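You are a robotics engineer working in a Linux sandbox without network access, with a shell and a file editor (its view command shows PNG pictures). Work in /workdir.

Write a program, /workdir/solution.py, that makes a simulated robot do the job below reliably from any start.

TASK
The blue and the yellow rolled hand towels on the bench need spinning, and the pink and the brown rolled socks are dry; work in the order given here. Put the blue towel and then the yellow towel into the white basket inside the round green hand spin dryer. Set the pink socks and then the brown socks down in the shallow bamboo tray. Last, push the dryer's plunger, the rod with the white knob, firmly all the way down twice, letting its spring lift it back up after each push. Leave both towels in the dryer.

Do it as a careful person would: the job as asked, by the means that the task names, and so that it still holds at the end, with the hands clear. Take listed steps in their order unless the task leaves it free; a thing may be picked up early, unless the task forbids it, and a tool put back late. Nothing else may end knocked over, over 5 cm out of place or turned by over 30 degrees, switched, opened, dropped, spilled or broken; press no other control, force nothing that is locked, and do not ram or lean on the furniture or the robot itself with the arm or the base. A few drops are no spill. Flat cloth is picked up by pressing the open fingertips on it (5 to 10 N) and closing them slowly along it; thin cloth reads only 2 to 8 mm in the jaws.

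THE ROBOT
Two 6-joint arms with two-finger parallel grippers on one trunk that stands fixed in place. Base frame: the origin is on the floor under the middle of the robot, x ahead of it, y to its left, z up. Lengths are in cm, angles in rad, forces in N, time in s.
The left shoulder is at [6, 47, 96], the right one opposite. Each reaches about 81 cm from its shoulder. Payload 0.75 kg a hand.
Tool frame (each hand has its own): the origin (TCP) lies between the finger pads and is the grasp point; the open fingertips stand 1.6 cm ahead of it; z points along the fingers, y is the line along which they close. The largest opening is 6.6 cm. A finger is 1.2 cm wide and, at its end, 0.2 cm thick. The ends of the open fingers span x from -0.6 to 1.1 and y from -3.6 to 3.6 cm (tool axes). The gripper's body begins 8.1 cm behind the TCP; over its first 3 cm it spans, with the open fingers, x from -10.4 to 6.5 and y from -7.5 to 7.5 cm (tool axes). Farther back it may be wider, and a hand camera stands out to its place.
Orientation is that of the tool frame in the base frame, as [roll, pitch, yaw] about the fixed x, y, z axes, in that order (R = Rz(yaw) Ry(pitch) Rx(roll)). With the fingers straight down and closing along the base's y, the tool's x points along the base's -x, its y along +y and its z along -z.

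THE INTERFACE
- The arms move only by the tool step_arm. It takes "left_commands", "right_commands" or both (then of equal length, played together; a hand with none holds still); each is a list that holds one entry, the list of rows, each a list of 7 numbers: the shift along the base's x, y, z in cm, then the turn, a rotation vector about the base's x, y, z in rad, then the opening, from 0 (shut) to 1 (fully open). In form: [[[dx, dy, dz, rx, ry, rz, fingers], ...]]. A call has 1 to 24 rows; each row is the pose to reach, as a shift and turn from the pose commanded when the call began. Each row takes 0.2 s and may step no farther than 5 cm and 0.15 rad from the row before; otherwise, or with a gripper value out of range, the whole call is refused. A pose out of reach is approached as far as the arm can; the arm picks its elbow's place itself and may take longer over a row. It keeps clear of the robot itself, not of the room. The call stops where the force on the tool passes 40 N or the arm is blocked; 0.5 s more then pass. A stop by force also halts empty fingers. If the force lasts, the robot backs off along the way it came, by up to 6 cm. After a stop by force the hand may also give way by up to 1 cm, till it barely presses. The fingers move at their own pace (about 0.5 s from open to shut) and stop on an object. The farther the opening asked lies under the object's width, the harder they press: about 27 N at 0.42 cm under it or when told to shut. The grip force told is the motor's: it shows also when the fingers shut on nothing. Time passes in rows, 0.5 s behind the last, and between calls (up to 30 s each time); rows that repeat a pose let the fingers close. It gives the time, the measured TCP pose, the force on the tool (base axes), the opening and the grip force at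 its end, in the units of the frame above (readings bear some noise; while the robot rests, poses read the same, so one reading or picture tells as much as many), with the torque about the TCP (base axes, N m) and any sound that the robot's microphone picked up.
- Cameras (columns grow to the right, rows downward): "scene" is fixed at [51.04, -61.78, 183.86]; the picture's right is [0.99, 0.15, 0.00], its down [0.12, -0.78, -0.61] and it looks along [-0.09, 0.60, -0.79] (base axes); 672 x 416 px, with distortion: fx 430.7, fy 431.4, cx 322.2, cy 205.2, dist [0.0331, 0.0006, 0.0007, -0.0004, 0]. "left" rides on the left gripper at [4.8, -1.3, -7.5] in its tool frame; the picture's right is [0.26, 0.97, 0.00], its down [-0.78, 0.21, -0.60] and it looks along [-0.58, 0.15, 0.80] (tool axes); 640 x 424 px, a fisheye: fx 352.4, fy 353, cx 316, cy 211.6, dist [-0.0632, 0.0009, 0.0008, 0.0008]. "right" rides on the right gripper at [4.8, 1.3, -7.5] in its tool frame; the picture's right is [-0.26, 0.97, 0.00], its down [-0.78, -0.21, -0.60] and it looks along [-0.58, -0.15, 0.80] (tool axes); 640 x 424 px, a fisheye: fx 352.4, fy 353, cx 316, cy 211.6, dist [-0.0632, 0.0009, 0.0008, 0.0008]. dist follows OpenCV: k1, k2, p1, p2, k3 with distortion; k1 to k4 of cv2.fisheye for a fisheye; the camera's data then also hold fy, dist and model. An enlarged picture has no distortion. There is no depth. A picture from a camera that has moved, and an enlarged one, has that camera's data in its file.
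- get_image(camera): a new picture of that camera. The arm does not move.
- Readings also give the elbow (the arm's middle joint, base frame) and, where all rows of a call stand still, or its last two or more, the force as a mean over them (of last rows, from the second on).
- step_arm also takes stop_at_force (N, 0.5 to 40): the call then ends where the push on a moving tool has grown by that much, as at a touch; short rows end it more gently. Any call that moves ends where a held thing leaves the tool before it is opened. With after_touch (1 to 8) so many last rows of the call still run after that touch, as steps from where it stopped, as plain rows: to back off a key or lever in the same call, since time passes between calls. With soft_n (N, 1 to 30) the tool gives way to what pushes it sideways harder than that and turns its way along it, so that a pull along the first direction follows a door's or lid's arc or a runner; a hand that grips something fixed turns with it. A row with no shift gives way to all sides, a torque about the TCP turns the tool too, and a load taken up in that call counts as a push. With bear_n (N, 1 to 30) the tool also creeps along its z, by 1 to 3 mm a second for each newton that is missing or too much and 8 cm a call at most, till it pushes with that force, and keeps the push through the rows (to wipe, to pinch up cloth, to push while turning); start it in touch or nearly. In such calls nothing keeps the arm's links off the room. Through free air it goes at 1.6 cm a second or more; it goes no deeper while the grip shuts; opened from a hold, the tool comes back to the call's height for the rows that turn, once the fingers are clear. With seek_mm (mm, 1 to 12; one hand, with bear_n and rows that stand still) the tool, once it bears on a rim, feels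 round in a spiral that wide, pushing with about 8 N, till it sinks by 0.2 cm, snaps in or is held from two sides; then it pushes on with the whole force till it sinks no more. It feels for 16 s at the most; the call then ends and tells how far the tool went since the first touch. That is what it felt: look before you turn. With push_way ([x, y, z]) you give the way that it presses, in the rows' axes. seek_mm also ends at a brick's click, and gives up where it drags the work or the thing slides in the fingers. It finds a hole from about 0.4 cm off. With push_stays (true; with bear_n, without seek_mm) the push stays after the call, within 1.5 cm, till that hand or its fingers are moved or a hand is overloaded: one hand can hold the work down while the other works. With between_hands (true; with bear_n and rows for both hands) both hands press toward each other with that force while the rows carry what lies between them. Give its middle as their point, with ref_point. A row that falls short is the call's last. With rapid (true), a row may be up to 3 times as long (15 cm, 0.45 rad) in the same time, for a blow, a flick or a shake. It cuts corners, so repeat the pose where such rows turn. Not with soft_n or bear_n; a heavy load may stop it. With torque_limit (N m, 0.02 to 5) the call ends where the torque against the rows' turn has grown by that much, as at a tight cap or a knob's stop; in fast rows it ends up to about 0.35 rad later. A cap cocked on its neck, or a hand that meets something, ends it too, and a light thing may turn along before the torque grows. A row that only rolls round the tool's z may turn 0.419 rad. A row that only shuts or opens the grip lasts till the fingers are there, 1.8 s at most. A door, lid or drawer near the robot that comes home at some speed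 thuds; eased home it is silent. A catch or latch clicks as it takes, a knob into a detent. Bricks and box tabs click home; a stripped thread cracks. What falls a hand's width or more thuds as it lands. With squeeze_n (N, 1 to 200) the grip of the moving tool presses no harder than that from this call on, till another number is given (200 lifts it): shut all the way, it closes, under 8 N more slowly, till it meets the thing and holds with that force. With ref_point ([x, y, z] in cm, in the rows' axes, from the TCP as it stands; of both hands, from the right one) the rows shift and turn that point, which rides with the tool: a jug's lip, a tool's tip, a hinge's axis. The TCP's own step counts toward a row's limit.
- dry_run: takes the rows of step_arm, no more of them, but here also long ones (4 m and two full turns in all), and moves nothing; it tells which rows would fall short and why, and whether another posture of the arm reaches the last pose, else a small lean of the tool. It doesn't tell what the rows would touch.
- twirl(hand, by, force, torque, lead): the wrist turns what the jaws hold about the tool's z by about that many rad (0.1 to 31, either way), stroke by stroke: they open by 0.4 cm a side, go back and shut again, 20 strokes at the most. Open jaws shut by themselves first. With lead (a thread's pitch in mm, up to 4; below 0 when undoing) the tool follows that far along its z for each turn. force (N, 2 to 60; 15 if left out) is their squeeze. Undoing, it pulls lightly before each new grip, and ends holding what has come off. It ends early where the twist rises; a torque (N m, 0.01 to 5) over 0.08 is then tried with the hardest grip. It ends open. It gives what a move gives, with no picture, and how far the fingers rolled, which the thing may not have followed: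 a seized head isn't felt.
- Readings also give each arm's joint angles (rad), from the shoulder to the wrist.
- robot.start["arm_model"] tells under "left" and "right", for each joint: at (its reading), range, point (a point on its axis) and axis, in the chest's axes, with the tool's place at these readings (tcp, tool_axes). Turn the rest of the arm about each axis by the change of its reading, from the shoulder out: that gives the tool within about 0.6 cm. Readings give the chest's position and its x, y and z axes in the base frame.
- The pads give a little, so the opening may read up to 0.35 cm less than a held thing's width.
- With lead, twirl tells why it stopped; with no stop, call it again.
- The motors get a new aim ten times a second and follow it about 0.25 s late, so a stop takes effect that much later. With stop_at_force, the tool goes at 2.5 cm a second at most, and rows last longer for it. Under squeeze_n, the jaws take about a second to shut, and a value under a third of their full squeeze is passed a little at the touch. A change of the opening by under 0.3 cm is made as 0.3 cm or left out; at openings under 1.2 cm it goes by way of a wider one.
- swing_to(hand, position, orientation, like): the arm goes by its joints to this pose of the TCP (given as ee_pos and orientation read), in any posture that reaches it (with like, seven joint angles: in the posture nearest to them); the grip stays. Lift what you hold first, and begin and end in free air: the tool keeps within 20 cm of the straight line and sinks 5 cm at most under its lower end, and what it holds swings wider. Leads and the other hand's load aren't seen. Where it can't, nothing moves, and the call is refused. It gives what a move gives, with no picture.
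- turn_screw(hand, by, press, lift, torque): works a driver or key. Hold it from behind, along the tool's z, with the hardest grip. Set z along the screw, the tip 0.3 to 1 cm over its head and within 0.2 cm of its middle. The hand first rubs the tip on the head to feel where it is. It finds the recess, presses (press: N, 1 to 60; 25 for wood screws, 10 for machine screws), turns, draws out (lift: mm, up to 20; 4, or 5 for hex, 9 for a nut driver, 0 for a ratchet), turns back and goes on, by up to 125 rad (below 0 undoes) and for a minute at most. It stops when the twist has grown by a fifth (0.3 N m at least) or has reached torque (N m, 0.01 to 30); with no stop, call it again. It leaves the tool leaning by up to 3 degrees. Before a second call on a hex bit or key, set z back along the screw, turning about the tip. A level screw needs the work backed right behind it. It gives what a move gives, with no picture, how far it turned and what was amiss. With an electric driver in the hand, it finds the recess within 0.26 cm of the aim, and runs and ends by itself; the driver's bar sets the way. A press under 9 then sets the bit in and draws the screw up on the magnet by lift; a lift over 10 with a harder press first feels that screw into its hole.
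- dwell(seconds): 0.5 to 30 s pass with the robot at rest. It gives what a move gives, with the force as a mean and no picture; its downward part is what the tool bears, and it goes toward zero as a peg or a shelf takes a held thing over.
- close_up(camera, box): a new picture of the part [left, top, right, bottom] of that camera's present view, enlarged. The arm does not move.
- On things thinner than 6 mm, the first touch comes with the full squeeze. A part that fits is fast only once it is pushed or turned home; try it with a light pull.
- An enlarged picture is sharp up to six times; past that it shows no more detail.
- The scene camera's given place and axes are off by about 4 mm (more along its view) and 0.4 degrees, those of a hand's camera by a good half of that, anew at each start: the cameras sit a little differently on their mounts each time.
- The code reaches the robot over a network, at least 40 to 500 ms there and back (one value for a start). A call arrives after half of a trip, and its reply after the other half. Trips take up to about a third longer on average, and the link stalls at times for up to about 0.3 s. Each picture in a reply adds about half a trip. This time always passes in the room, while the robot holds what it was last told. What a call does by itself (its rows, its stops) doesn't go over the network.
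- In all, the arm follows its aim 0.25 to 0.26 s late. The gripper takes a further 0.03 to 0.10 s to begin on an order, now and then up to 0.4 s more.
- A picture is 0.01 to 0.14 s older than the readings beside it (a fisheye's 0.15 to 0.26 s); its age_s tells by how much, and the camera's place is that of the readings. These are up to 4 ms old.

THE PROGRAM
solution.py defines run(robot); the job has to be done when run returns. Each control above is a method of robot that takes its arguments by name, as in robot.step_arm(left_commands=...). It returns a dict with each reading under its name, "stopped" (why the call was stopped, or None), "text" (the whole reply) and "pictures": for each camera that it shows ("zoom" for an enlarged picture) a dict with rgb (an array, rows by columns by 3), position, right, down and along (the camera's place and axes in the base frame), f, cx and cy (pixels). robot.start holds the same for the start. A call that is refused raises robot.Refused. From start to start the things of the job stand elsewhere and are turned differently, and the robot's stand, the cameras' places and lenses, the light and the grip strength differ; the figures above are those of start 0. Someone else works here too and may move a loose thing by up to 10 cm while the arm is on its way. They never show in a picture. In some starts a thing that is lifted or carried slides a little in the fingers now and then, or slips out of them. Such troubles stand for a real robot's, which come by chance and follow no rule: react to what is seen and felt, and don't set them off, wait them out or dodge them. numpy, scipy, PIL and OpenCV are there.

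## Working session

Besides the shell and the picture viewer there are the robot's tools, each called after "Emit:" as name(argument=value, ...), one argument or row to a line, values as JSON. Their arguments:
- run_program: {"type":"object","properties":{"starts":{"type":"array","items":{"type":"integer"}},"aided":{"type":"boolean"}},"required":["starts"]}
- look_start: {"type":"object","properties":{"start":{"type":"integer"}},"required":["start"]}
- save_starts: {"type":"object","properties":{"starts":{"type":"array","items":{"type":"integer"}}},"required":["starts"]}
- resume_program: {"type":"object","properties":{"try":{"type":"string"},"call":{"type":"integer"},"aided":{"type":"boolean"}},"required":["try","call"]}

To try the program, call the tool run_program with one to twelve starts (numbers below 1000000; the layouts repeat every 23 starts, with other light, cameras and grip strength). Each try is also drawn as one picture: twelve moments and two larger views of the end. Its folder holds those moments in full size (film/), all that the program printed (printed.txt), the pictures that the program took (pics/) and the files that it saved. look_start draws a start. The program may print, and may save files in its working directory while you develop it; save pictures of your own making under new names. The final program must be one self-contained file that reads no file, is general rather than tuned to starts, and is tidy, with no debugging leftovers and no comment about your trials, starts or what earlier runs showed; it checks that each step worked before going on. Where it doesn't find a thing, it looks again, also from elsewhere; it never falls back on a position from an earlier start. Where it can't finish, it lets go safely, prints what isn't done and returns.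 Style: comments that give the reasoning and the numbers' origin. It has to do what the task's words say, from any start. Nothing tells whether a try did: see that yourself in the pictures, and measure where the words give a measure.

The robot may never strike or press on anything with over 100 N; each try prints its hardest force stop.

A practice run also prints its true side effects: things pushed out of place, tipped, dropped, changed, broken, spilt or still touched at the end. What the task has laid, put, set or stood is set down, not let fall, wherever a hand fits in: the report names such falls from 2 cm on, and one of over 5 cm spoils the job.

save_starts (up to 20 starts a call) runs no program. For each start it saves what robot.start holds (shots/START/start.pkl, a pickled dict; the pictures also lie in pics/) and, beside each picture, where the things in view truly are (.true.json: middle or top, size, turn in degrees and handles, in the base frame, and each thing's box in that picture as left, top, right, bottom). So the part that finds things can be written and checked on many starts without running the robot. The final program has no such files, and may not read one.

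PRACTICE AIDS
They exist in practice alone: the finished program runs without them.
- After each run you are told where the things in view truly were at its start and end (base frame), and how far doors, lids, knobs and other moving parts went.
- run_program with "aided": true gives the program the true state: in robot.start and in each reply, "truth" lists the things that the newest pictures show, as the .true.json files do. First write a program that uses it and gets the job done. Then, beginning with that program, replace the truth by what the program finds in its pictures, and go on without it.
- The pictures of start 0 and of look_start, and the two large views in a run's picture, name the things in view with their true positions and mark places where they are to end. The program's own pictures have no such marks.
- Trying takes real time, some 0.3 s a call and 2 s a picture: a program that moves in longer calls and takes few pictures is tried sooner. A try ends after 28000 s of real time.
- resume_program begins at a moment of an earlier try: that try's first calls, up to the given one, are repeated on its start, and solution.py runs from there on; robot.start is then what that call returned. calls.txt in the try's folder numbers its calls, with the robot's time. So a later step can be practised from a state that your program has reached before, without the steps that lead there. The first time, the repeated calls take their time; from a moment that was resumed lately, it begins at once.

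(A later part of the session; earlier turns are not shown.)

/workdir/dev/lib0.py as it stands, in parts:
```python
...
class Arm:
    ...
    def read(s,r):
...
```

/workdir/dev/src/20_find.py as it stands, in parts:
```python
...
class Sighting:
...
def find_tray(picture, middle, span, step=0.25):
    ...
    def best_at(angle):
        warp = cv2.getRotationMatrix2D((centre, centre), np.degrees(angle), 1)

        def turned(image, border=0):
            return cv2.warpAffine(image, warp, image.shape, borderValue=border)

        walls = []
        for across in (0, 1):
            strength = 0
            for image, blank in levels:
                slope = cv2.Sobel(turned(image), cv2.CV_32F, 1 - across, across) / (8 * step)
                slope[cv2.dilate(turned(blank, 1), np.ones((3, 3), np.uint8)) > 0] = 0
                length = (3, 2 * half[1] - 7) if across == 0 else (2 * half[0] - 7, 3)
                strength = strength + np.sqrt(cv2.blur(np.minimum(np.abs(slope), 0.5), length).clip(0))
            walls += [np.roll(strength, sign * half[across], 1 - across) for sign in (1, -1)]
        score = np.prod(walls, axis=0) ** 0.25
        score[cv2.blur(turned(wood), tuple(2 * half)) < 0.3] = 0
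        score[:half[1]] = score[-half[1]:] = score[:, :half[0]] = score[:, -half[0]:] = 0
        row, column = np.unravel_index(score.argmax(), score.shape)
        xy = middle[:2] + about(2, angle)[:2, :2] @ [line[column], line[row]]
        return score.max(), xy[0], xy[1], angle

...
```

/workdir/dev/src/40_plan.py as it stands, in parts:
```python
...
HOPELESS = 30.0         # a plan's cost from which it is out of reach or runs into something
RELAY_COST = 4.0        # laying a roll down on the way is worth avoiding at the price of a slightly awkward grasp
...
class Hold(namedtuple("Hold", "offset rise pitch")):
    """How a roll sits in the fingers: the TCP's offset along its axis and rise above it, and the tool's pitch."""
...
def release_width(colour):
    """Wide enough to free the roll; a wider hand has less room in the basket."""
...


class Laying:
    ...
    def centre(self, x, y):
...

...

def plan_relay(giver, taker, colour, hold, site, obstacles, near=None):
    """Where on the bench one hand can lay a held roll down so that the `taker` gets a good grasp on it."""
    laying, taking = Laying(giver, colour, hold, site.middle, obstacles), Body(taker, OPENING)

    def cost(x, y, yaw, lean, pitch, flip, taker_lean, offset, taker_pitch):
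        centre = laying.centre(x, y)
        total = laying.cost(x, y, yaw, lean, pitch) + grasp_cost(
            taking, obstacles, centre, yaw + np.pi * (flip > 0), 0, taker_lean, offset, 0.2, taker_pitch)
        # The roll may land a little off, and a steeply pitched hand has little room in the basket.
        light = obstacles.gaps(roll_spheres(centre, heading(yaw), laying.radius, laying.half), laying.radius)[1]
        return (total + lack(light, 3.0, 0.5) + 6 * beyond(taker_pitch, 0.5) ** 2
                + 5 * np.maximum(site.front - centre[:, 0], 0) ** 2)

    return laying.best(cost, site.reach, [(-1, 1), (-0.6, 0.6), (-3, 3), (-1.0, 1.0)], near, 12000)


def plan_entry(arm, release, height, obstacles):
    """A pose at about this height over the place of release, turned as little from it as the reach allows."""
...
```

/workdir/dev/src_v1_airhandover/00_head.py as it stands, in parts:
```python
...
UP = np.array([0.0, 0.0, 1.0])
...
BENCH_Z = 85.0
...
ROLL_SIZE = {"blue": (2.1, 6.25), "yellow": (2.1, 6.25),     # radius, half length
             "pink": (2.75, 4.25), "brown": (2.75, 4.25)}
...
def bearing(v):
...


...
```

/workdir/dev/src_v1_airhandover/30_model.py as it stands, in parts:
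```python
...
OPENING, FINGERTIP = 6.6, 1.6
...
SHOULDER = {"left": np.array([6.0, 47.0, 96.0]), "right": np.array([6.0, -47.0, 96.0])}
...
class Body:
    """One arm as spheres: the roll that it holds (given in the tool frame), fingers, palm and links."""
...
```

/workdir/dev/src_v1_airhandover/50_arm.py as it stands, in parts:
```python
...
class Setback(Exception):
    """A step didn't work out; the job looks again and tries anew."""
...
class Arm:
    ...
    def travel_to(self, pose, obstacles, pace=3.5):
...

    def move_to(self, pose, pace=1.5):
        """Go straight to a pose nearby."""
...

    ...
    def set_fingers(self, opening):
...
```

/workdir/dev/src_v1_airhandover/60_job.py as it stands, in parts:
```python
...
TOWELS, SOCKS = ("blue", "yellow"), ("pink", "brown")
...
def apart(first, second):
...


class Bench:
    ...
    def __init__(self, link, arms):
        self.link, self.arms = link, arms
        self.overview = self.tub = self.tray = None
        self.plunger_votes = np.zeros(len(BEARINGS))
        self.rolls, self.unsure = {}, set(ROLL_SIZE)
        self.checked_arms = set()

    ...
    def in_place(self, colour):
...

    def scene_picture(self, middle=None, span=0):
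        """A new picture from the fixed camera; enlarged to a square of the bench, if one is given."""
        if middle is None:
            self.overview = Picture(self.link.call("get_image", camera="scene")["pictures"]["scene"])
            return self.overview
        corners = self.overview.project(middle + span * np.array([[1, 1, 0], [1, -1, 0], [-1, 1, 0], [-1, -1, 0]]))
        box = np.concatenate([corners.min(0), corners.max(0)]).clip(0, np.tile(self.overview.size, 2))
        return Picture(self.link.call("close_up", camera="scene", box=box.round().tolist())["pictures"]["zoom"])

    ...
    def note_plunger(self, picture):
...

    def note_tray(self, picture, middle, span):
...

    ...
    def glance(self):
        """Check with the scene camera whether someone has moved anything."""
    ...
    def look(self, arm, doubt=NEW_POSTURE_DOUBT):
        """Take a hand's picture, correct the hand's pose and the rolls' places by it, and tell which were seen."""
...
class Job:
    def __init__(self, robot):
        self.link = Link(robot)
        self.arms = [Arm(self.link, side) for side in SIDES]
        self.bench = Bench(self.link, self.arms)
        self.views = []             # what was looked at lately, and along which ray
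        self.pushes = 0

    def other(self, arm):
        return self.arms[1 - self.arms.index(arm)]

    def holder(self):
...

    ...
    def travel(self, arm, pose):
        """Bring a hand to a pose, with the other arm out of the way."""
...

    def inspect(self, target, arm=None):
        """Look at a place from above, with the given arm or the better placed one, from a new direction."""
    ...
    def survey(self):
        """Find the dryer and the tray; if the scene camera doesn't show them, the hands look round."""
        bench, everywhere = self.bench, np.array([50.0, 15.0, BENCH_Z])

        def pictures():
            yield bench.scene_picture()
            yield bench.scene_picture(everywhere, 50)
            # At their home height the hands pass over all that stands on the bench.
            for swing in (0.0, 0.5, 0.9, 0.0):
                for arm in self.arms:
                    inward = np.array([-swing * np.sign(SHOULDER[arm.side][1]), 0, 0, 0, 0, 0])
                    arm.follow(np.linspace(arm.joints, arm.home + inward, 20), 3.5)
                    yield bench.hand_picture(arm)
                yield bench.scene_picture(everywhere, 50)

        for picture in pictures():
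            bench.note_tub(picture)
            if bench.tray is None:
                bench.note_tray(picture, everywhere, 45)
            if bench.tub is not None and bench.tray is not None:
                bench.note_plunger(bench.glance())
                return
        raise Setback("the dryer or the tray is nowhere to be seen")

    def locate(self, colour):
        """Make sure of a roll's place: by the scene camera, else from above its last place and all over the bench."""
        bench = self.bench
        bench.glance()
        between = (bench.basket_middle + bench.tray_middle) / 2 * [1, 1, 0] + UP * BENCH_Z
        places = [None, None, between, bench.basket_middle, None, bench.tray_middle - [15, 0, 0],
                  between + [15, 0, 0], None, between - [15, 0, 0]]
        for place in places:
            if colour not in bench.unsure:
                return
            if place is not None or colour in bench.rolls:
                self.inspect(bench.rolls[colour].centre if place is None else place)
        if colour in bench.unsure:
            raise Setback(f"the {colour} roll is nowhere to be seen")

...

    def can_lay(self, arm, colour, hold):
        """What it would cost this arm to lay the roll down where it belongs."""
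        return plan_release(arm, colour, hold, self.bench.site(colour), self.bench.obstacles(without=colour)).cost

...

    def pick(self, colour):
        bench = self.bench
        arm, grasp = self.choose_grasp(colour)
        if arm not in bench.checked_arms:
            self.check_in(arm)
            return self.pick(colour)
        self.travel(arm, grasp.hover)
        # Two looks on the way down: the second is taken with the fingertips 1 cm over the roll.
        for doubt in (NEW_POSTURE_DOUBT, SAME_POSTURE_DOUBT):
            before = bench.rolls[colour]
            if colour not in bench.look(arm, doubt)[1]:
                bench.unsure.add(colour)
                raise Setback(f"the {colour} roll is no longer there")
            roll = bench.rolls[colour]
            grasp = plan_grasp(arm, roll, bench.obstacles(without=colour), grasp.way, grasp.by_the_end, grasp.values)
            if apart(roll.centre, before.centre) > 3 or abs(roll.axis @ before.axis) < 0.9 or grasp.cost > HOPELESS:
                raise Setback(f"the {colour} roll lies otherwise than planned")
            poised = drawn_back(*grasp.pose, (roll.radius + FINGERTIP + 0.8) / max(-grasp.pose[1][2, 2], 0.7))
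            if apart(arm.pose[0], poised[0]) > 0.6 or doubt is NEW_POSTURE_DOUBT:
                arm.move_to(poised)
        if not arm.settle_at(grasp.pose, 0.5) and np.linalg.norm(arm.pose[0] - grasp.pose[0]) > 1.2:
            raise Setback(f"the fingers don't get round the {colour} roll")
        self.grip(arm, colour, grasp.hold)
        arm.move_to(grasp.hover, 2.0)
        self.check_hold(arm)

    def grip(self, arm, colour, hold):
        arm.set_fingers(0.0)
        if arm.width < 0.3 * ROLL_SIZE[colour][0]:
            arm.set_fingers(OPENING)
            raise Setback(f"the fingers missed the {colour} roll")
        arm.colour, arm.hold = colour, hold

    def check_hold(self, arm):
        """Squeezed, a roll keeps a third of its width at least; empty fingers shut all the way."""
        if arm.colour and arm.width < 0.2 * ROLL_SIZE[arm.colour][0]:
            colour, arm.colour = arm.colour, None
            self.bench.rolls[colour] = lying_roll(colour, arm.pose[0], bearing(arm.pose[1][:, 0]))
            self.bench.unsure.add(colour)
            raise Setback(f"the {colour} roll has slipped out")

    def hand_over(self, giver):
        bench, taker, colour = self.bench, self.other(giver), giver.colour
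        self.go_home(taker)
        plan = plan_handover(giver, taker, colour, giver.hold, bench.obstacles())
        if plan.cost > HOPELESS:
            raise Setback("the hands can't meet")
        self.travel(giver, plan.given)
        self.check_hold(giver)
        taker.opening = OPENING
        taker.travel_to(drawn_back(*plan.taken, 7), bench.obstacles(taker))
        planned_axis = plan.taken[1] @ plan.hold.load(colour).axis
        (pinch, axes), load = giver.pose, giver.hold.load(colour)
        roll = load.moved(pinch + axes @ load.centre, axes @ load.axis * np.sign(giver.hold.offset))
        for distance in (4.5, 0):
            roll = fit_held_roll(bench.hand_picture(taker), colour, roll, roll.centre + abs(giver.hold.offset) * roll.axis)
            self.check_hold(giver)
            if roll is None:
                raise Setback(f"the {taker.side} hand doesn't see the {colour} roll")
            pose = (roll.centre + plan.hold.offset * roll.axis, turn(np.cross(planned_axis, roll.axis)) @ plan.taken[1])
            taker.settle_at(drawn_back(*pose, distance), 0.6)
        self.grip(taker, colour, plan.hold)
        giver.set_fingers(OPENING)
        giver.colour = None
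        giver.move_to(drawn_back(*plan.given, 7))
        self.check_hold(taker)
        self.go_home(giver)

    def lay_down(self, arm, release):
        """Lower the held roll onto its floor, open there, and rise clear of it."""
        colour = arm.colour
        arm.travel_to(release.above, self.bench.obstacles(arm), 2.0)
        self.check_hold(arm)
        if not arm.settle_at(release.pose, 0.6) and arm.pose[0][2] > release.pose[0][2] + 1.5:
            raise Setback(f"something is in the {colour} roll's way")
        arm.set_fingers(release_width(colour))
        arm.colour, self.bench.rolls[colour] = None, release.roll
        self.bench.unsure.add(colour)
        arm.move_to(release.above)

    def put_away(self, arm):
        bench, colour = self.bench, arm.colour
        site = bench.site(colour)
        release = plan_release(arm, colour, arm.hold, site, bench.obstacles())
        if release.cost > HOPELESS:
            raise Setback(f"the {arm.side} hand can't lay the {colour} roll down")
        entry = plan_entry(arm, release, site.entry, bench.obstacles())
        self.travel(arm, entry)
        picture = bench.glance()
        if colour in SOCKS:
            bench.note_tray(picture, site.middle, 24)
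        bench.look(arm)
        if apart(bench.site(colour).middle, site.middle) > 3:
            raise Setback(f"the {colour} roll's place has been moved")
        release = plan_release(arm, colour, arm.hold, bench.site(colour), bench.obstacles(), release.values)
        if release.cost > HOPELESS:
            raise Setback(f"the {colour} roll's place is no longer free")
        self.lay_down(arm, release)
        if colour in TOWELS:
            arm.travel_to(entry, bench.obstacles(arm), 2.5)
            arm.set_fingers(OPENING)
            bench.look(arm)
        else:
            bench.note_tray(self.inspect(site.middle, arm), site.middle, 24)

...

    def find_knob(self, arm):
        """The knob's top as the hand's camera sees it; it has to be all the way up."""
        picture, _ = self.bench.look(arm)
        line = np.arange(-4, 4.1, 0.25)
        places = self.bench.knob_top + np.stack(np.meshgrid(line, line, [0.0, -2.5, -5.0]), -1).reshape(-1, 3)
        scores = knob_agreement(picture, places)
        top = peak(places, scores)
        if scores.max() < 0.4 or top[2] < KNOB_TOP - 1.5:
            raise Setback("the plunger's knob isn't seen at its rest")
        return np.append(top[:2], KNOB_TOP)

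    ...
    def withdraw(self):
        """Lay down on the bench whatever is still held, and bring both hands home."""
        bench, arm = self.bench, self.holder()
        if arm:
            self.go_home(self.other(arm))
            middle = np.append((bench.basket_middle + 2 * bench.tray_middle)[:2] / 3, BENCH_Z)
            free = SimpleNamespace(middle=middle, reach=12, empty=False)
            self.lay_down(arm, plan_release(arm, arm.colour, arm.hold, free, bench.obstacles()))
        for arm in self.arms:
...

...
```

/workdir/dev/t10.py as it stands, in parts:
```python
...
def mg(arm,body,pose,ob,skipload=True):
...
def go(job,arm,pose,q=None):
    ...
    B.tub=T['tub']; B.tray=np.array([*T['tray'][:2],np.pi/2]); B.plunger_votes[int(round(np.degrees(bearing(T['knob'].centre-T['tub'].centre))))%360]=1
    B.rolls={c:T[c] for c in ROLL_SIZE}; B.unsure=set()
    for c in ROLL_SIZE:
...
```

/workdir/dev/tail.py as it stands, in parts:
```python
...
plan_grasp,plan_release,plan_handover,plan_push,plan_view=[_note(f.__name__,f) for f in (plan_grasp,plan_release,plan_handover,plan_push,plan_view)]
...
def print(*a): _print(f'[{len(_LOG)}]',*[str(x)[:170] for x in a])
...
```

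View /workdir/dev/a.png

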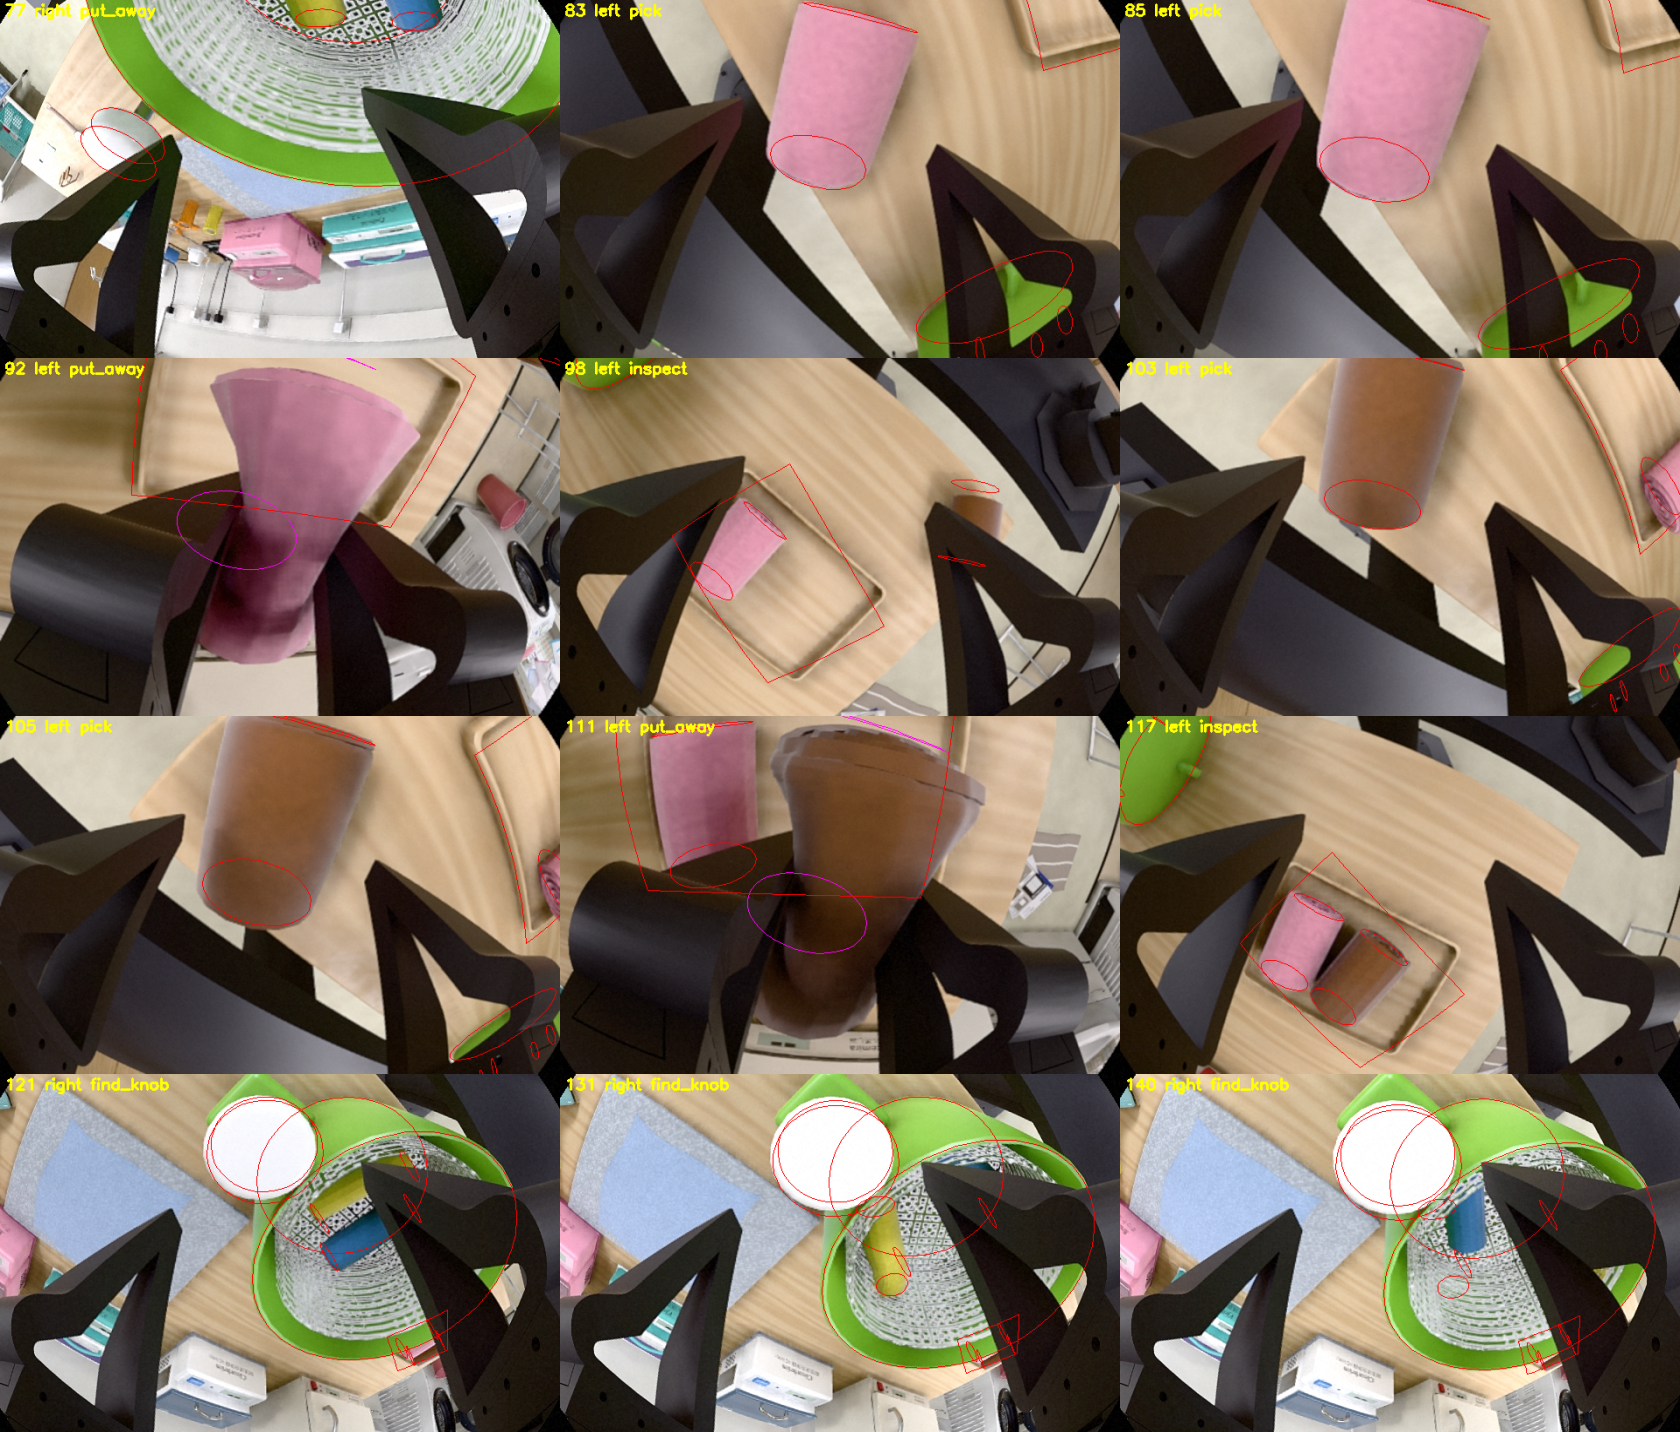

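```bash
cd /workdir/dev; python - <<'E'
p='src/20_find.py'; s=open(p).read()
s=s.replace('''                slope[cv2.dilate(turned(blank, 1), np.ones((3, 3), np.uint8)) > 0] = 0
''','''                # Where a wall would be hidden, it counts like the bench's grain: neither for nor against.
                slope[cv2.dilate(turned(blank, 1), np.ones((3, 3), np.uint8)) > 0] = 0.05
''')
open(p,'w').write(s)

p='src/60_job.py'; s=open(p).read()
a=s.index('    def can_lay('); b=s.index('    def pick(')
s=s[:a]+'''    def laying_cost(self, arm, colour, hold=Hold(0.0, 0.2, 0.0)):
        """What it would cost this arm to lay the roll down where it belongs."""
        return plan_release(arm, colour, hold, self.bench.site(colour), self.bench.obstacles(without=colour)).cost

    def choose_grasp(self, colour):
        """The arm and grasp that bring the roll to its place best, if need be by way of a second grasp."""
        roll, obstacles = self.bench.rolls[colour], self.bench.obstacles(without=colour)
        laying = {arm: self.laying_cost(arm, colour) for arm in self.arms}
        self.taker = min(laying, key=laying.get)
        self.relayed = self.relay_cost + laying[self.taker]
        grasps = [(arm, plan_grasp(arm, roll, obstacles, bearing(roll.axis) + flip))
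                  for arm in self.arms if np.linalg.norm(roll.centre - SHOULDER[arm.side]) < 85 for flip in (0, np.pi)]
        best, least = None, np.inf
        for arm, grasp in sorted(grasps, key=lambda option: option[1].cost):
            if grasp.cost < HOPELESS and grasp.cost + laying[self.taker] < least:
                direct = self.laying_cost(arm, colour, grasp.hold) if laying[arm] < self.relayed else np.inf
                if grasp.cost + min(direct, self.relayed) < least:
                    best, least = (arm, grasp), grasp.cost + min(direct, self.relayed)
        if best is None or laying[self.taker] > HOPELESS:
            raise Setback(f"no hand can bring the {colour} roll to its place")
        return best

'''+s[b:]
s=s.replace("grasp.way, grasp.by_the_end, grasp.values)","grasp.way, grasp.values)")
s=s.replace('''        self.grip(arm, colour, grasp.hold)
        arm.move_to(grasp.hover, 2.0)
        self.check_hold(arm)

    def grip(self, arm, colour, hold):
        arm.set_fingers(0.0)
        if arm.width < 0.3 * ROLL_SIZE[colour][0]:
            arm.set_fingers(OPENING)
            raise Setback(f"the fingers missed the {colour} roll")
        arm.colour, arm.hold = colour, hold
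''','''        arm.colour, arm.hold = colour, grasp.hold
        arm.set_fingers(0.0)
        self.check_hold(arm)
        arm.move_to(grasp.hover, 2.0)
        self.check_hold(arm)
''')
s=s.replace('''raise Setback(f"the {colour} roll has slipped out")''','''raise Setback(f"the {colour} roll isn't in the fingers")''')
a=s.index('    def hand_over('); b=s.index('    def lay_down(')
s=s[:a]+s[b:]
a=s.index('    def put_away('); b=s.index('    def find_knob(')
s=s[:a]+'''    def put_down(self, arm):
        """Lay the held roll where it belongs; where this grasp is too awkward for that, on the bench for a new one."""
        bench, colour = self.bench, arm.colour
        site = bench.site(colour)
        release = plan_release(arm, colour, arm.hold, site, bench.obstacles())
        if release.cost > min(self.relayed, HOPELESS):
            relay = plan_relay(arm, self.taker, colour, arm.hold, bench.between, bench.obstacles())
            if relay.cost < HOPELESS and self.relayed + relay.cost < release.cost:
                self.travel(arm, plan_entry(arm, relay, bench.between.entry, bench.obstacles()))
                bench.glance()
                bench.look(arm)
                self.lay_down(arm, plan_relay(arm, self.taker, colour, arm.hold, bench.between, bench.obstacles(), relay.values))
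                self.relay_cost *= 4
                return
        if release.cost > HOPELESS:
            raise Setback(f"the {arm.side} hand can't lay the {colour} roll down")
        self.travel(arm, plan_entry(arm, release, site.entry, bench.obstacles()))
        picture = bench.glance()
        if colour in SOCKS:
            bench.note_tray(picture, site.middle, 24)
        bench.look(arm)
        if apart(bench.site(colour).middle, site.middle) > 3:
            raise Setback(f"the {colour} roll's place has been moved")
        self.lay_down(arm, plan_release(arm, colour, arm.hold, bench.site(colour), bench.obstacles(), release.values))
        bench.unsure.add(colour)
        if colour in TOWELS:
            arm.travel_to(plan_entry(arm, release, site.entry, bench.obstacles()), bench.obstacles(arm), 2.5)
        picture = self.inspect(site.middle, arm)
        if colour in SOCKS:
            bench.note_tray(picture, site.middle, 24)

    def deliver(self, colour):
        """Carry a roll from wherever it is until it is seen in its place."""
        bench = self.bench
        for _ in range(4):
            if not self.holder():
                self.locate(colour)
                if bench.in_place(colour):
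                    return
                if colour in SOCKS:
                    bench.note_tray(bench.scene_picture(bench.tray_middle, 26), bench.tray_middle, 24)
                self.pick(colour)
            self.put_down(self.holder())
        raise Setback(f"the {colour} roll doesn't stay in its place")

'''+s[b:]
s=s.replace('''        colour = arm.colour
        arm.travel_to(release.above''','''        colour = arm.colour
        if release.cost > HOPELESS:
            raise Setback(f"the place for the {colour} roll isn't free")
        arm.travel_to(release.above''')
s=s.replace('''        self.bench.unsure.add(colour)
        arm.move_to(release.above)''','''        arm.move_to(release.above)''')
s=s.replace('''        self.pushes = 0

''','''        self.pushes = 0
        # The arm that best lays the present roll in its place, and the cost of passing the roll to it.
        self.taker, self.relay_cost, self.relayed = None, RELAY_COST, np.inf

''',1)
s=s.replace('''        self.views = []
        for attempt''','''        self.views, self.relay_cost = [], RELAY_COST
        for attempt''')
s=s.replace('''                bench.note_plunger(bench.glance())
                return
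''','''                bench.note_plunger(bench.glance())
                bench.note_free_stretch()
                return
''')
s=s.replace('''        self.overview = self.tub = self.tray = None
''','''        self.overview = self.tub = self.tray = self.between = None
''')
s=s.replace('''    def scene_picture(self''','''    def note_free_stretch(self):
        """The bench between tub and tray. It starts 4 cm before the tub's axis, well behind the front edge."""
        middle = np.array([self.tub.centre[0] + 8, (self.tub.centre[1] + self.tray[1]) / 2, BENCH_Z])
        self.between = SimpleNamespace(middle=middle, reach=12, empty=False, entry=BENCH_Z + 11)

    def scene_picture(self''',1)
s=s.replace('''        between = (bench.basket_middle + bench.tray_middle) / 2 * [1, 1, 0] + UP * BENCH_Z
''','''        between = bench.between.middle
''')
s=s.replace('''            middle = np.append((bench.basket_middle + 2 * bench.tray_middle)[:2] / 3, BENCH_Z)
            free = SimpleNamespace(middle=middle, reach=12, empty=False)
            self.lay_down(arm, plan_release(arm, arm.colour, arm.hold, free, bench.obstacles()))''','''            self.lay_down(arm, plan_release(arm, arm.colour, arm.hold, bench.between, bench.obstacles()))''')
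open(p,'w').write(s)

p='tail.py'; s=open(p).read()
s=s.replace('plan_handover','plan_relay'); open(p,'w').write(s)

p='t10.py'; s=open(p).read()
a=s.index('    B.rolls={c:T[c]'); 
s=s[:a]+'''    B.rolls={c:T[c] for c in ROLL_SIZE}; B.unsure=set(); B.note_free_stretch()
    for c in ROLL_SIZE:
      job.relay_cost=RELAY_COST
      for leg in range(3):
        t0=time.time(); o=f'{i} {c[:2]} '
        try:
            arm,g=job.choose_grasp(c); d=np.degrees(g.values)
            o+=f'{time.time()-t0:.0f}s {arm.side[0]} c{g.cost:.0f} k{d[0]:.0f} l{d[1]:.0f} p{d[4]:.0f} o{g.values[2]:.1f} u{g.values[3]:.1f}'+mg(arm,Body(arm,6.6),g.pose,B.obstacles(without=c))
            oth=job.other(arm)
            if not oth.at_home: o+=go(job,oth,None,oth.home)
            o+=go(job,arm,g.hover); arm.colour,arm.hold=c,g.hold; job.link.readings[arm.side+'_width']=1.5
            s=B.site(c); p=plan_release(arm,c,arm.hold,s,B.obstacles()); kind='put'
            if p.cost>min(job.relayed,HOPELESS):
                rl=plan_relay(arm,job.taker,c,arm.hold,B.between,B.obstacles())
                if rl.cost<HOPELESS and job.relayed+rl.cost<p.cost: kind=f'RELAY({p.cost:.0f})'; p=rl; s=B.between; job.relay_cost*=4
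            d=np.degrees(p.values)
            o+=f' |{kind} c{p.cost:.0f} {p.values[0]:.0f},{p.values[1]:.0f} l{d[3]:.0f} p{d[4]:.0f}'+mg(arm,Body(arm,release_width(c)),p.pose,B.obstacles())
            e=plan_entry(arm,p,s.entry,B.obstacles()); o+=go(job,arm,e)+go(job,arm,p.above)
            B.rolls[c]=p.roll; arm.colour=None; job.link.readings[arm.side+'_width']=release_width(c); o+=go(job,arm,e)
            if kind=='put':
                v=plan_view(arm,s.middle,B.tub,B.obstacles()); o+=f' view c{v.cost:.0f} {np.degrees(np.arccos(-v.ray[2])):.0f}'+go(job,arm,v.pose)
        except Setback as e:
            o+=f' SETBACK {e}'
            for a in job.arms: a.colour=None
            B.rolls.pop(c)
            B.unsure.add(c)
        print(o.replace('  ',' '),flush=True)
        if c in B.unsure or B.in_place(c): break
'''
open(p,'w').write(s)
E
cat t6.py; (OMP_NUM_THREADS=1 python t10.py $(seq 0 11) > o1.txt 2>&1 &  OMP_NUM_THREADS=1 python t10.py $(seq 12 22) > o2.txt 2>&1; wait); cat o1.txt o2.txt | grep -v -E '^[0-9]+ (pi|br) .*l c0 .*put c0.*> view c[0-3] [0-9]+>$'
```

```text
from load import *
import time,sys
wrap=lambda a,m=180:(np.degrees(a)+m/2)%m-m/2
for i in range(int(sys.argv[1]),int(sys.argv[2])):
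    t0=time.time(); p=Picture(start(i)['pictures']['scene']); T=truth(i); tub,ts=find_tub(p)
    if tub is None: print(i,'NO TUB'); continue
    o=f'{i:2d} tub{(tub.centre-T["tub"].centre)[:2].round(1)}{ts:.1f}'
    A=np.radians(np.arange(0,360,1.)); sc=plunger_agreement(p,tub,A); b=A[sc.argmax()]; sc=sc.max(); o+=f' pl{wrap(b-bearing(T["knob"].centre-T["tub"].centre),360):.0f}/{sc:.2f}'
    if len(sys.argv)>3: tr,sc=find_tray(p,np.array([50,15.]),45,.35); o+=f' tray{(tr[:2]-T["tray"][:2]).round(1)}{wrap(tr[2]-np.pi/2):.0f}/{sc:.2f}'
    for c in ROLL_SIZE:
        r=find_roll(p,c,tub); sh=r and r.share; r=r and r.roll
        o+=f' {c[:2]}'+('-' if r is None else f'{(r.centre-T[c].centre-tub.centre+T['tub'].centre)[:2].round(1)}{wrap(bearing(r.axis)-bearing(T[c].axis)):.0f}/{sh:.1f}')
    print(o.replace('. ','.0 ').replace('.]','.0]').replace('0.','.').replace('  ',' ').replace('[ ','[').replace(' ]',']'),f'{time.time()-t0:.0f}s',flush=True)
0 bl 2s r c1 k-4 l10 p-37 o0.4 u0.4(b0.0 r4.2 l5.5 f0.4 e0.7)> |put c2 -2,3 l-17 p-15(b0.0 r2.2 l9.0 f0.4 e0.8)>>[1.2,6.1 OV0.0 L35]> view c1 22>
Traceback (most recent call last):
  File "/workdir/dev/t10.py", line 32, in <module>
    rl=plan_relay(arm,job.taker,c,arm.hold,B.between,B.obstacles())
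  File "src", line 805, in plan_relay
  File "src", line 770, in best
  File "src", line 655, in minimise
  File "src", line 653, in costs_of
  File "src", line 803, in cost
AttributeError: 'types.SimpleNamespace' object has no attribute 'front'
12 bl 2s r c2 k2 l19 p5 o-0.1 u0.7(b0.0 r2.8 l6.2 f0.1 e0.7)> |put c1 -3,-1 l-17 p-11(b0.0 r2.3 l9.0 f0.7 e1.5)>>> view c0 8>
Traceback (most recent call last):
  File "/workdir/dev/t10.py", line 32, in <module>
    rl=plan_relay(arm,job.taker,c,arm.hold,B.between,B.obstacles())
  File "src", line 805, in plan_relay
  File "src", line 770, in best
  File "src", line 655, in minimise
  File "src", line 653, in costs_of
  File "src", line 803, in cost
AttributeError: 'types.SimpleNamespace' object has no attribute 'front'
```

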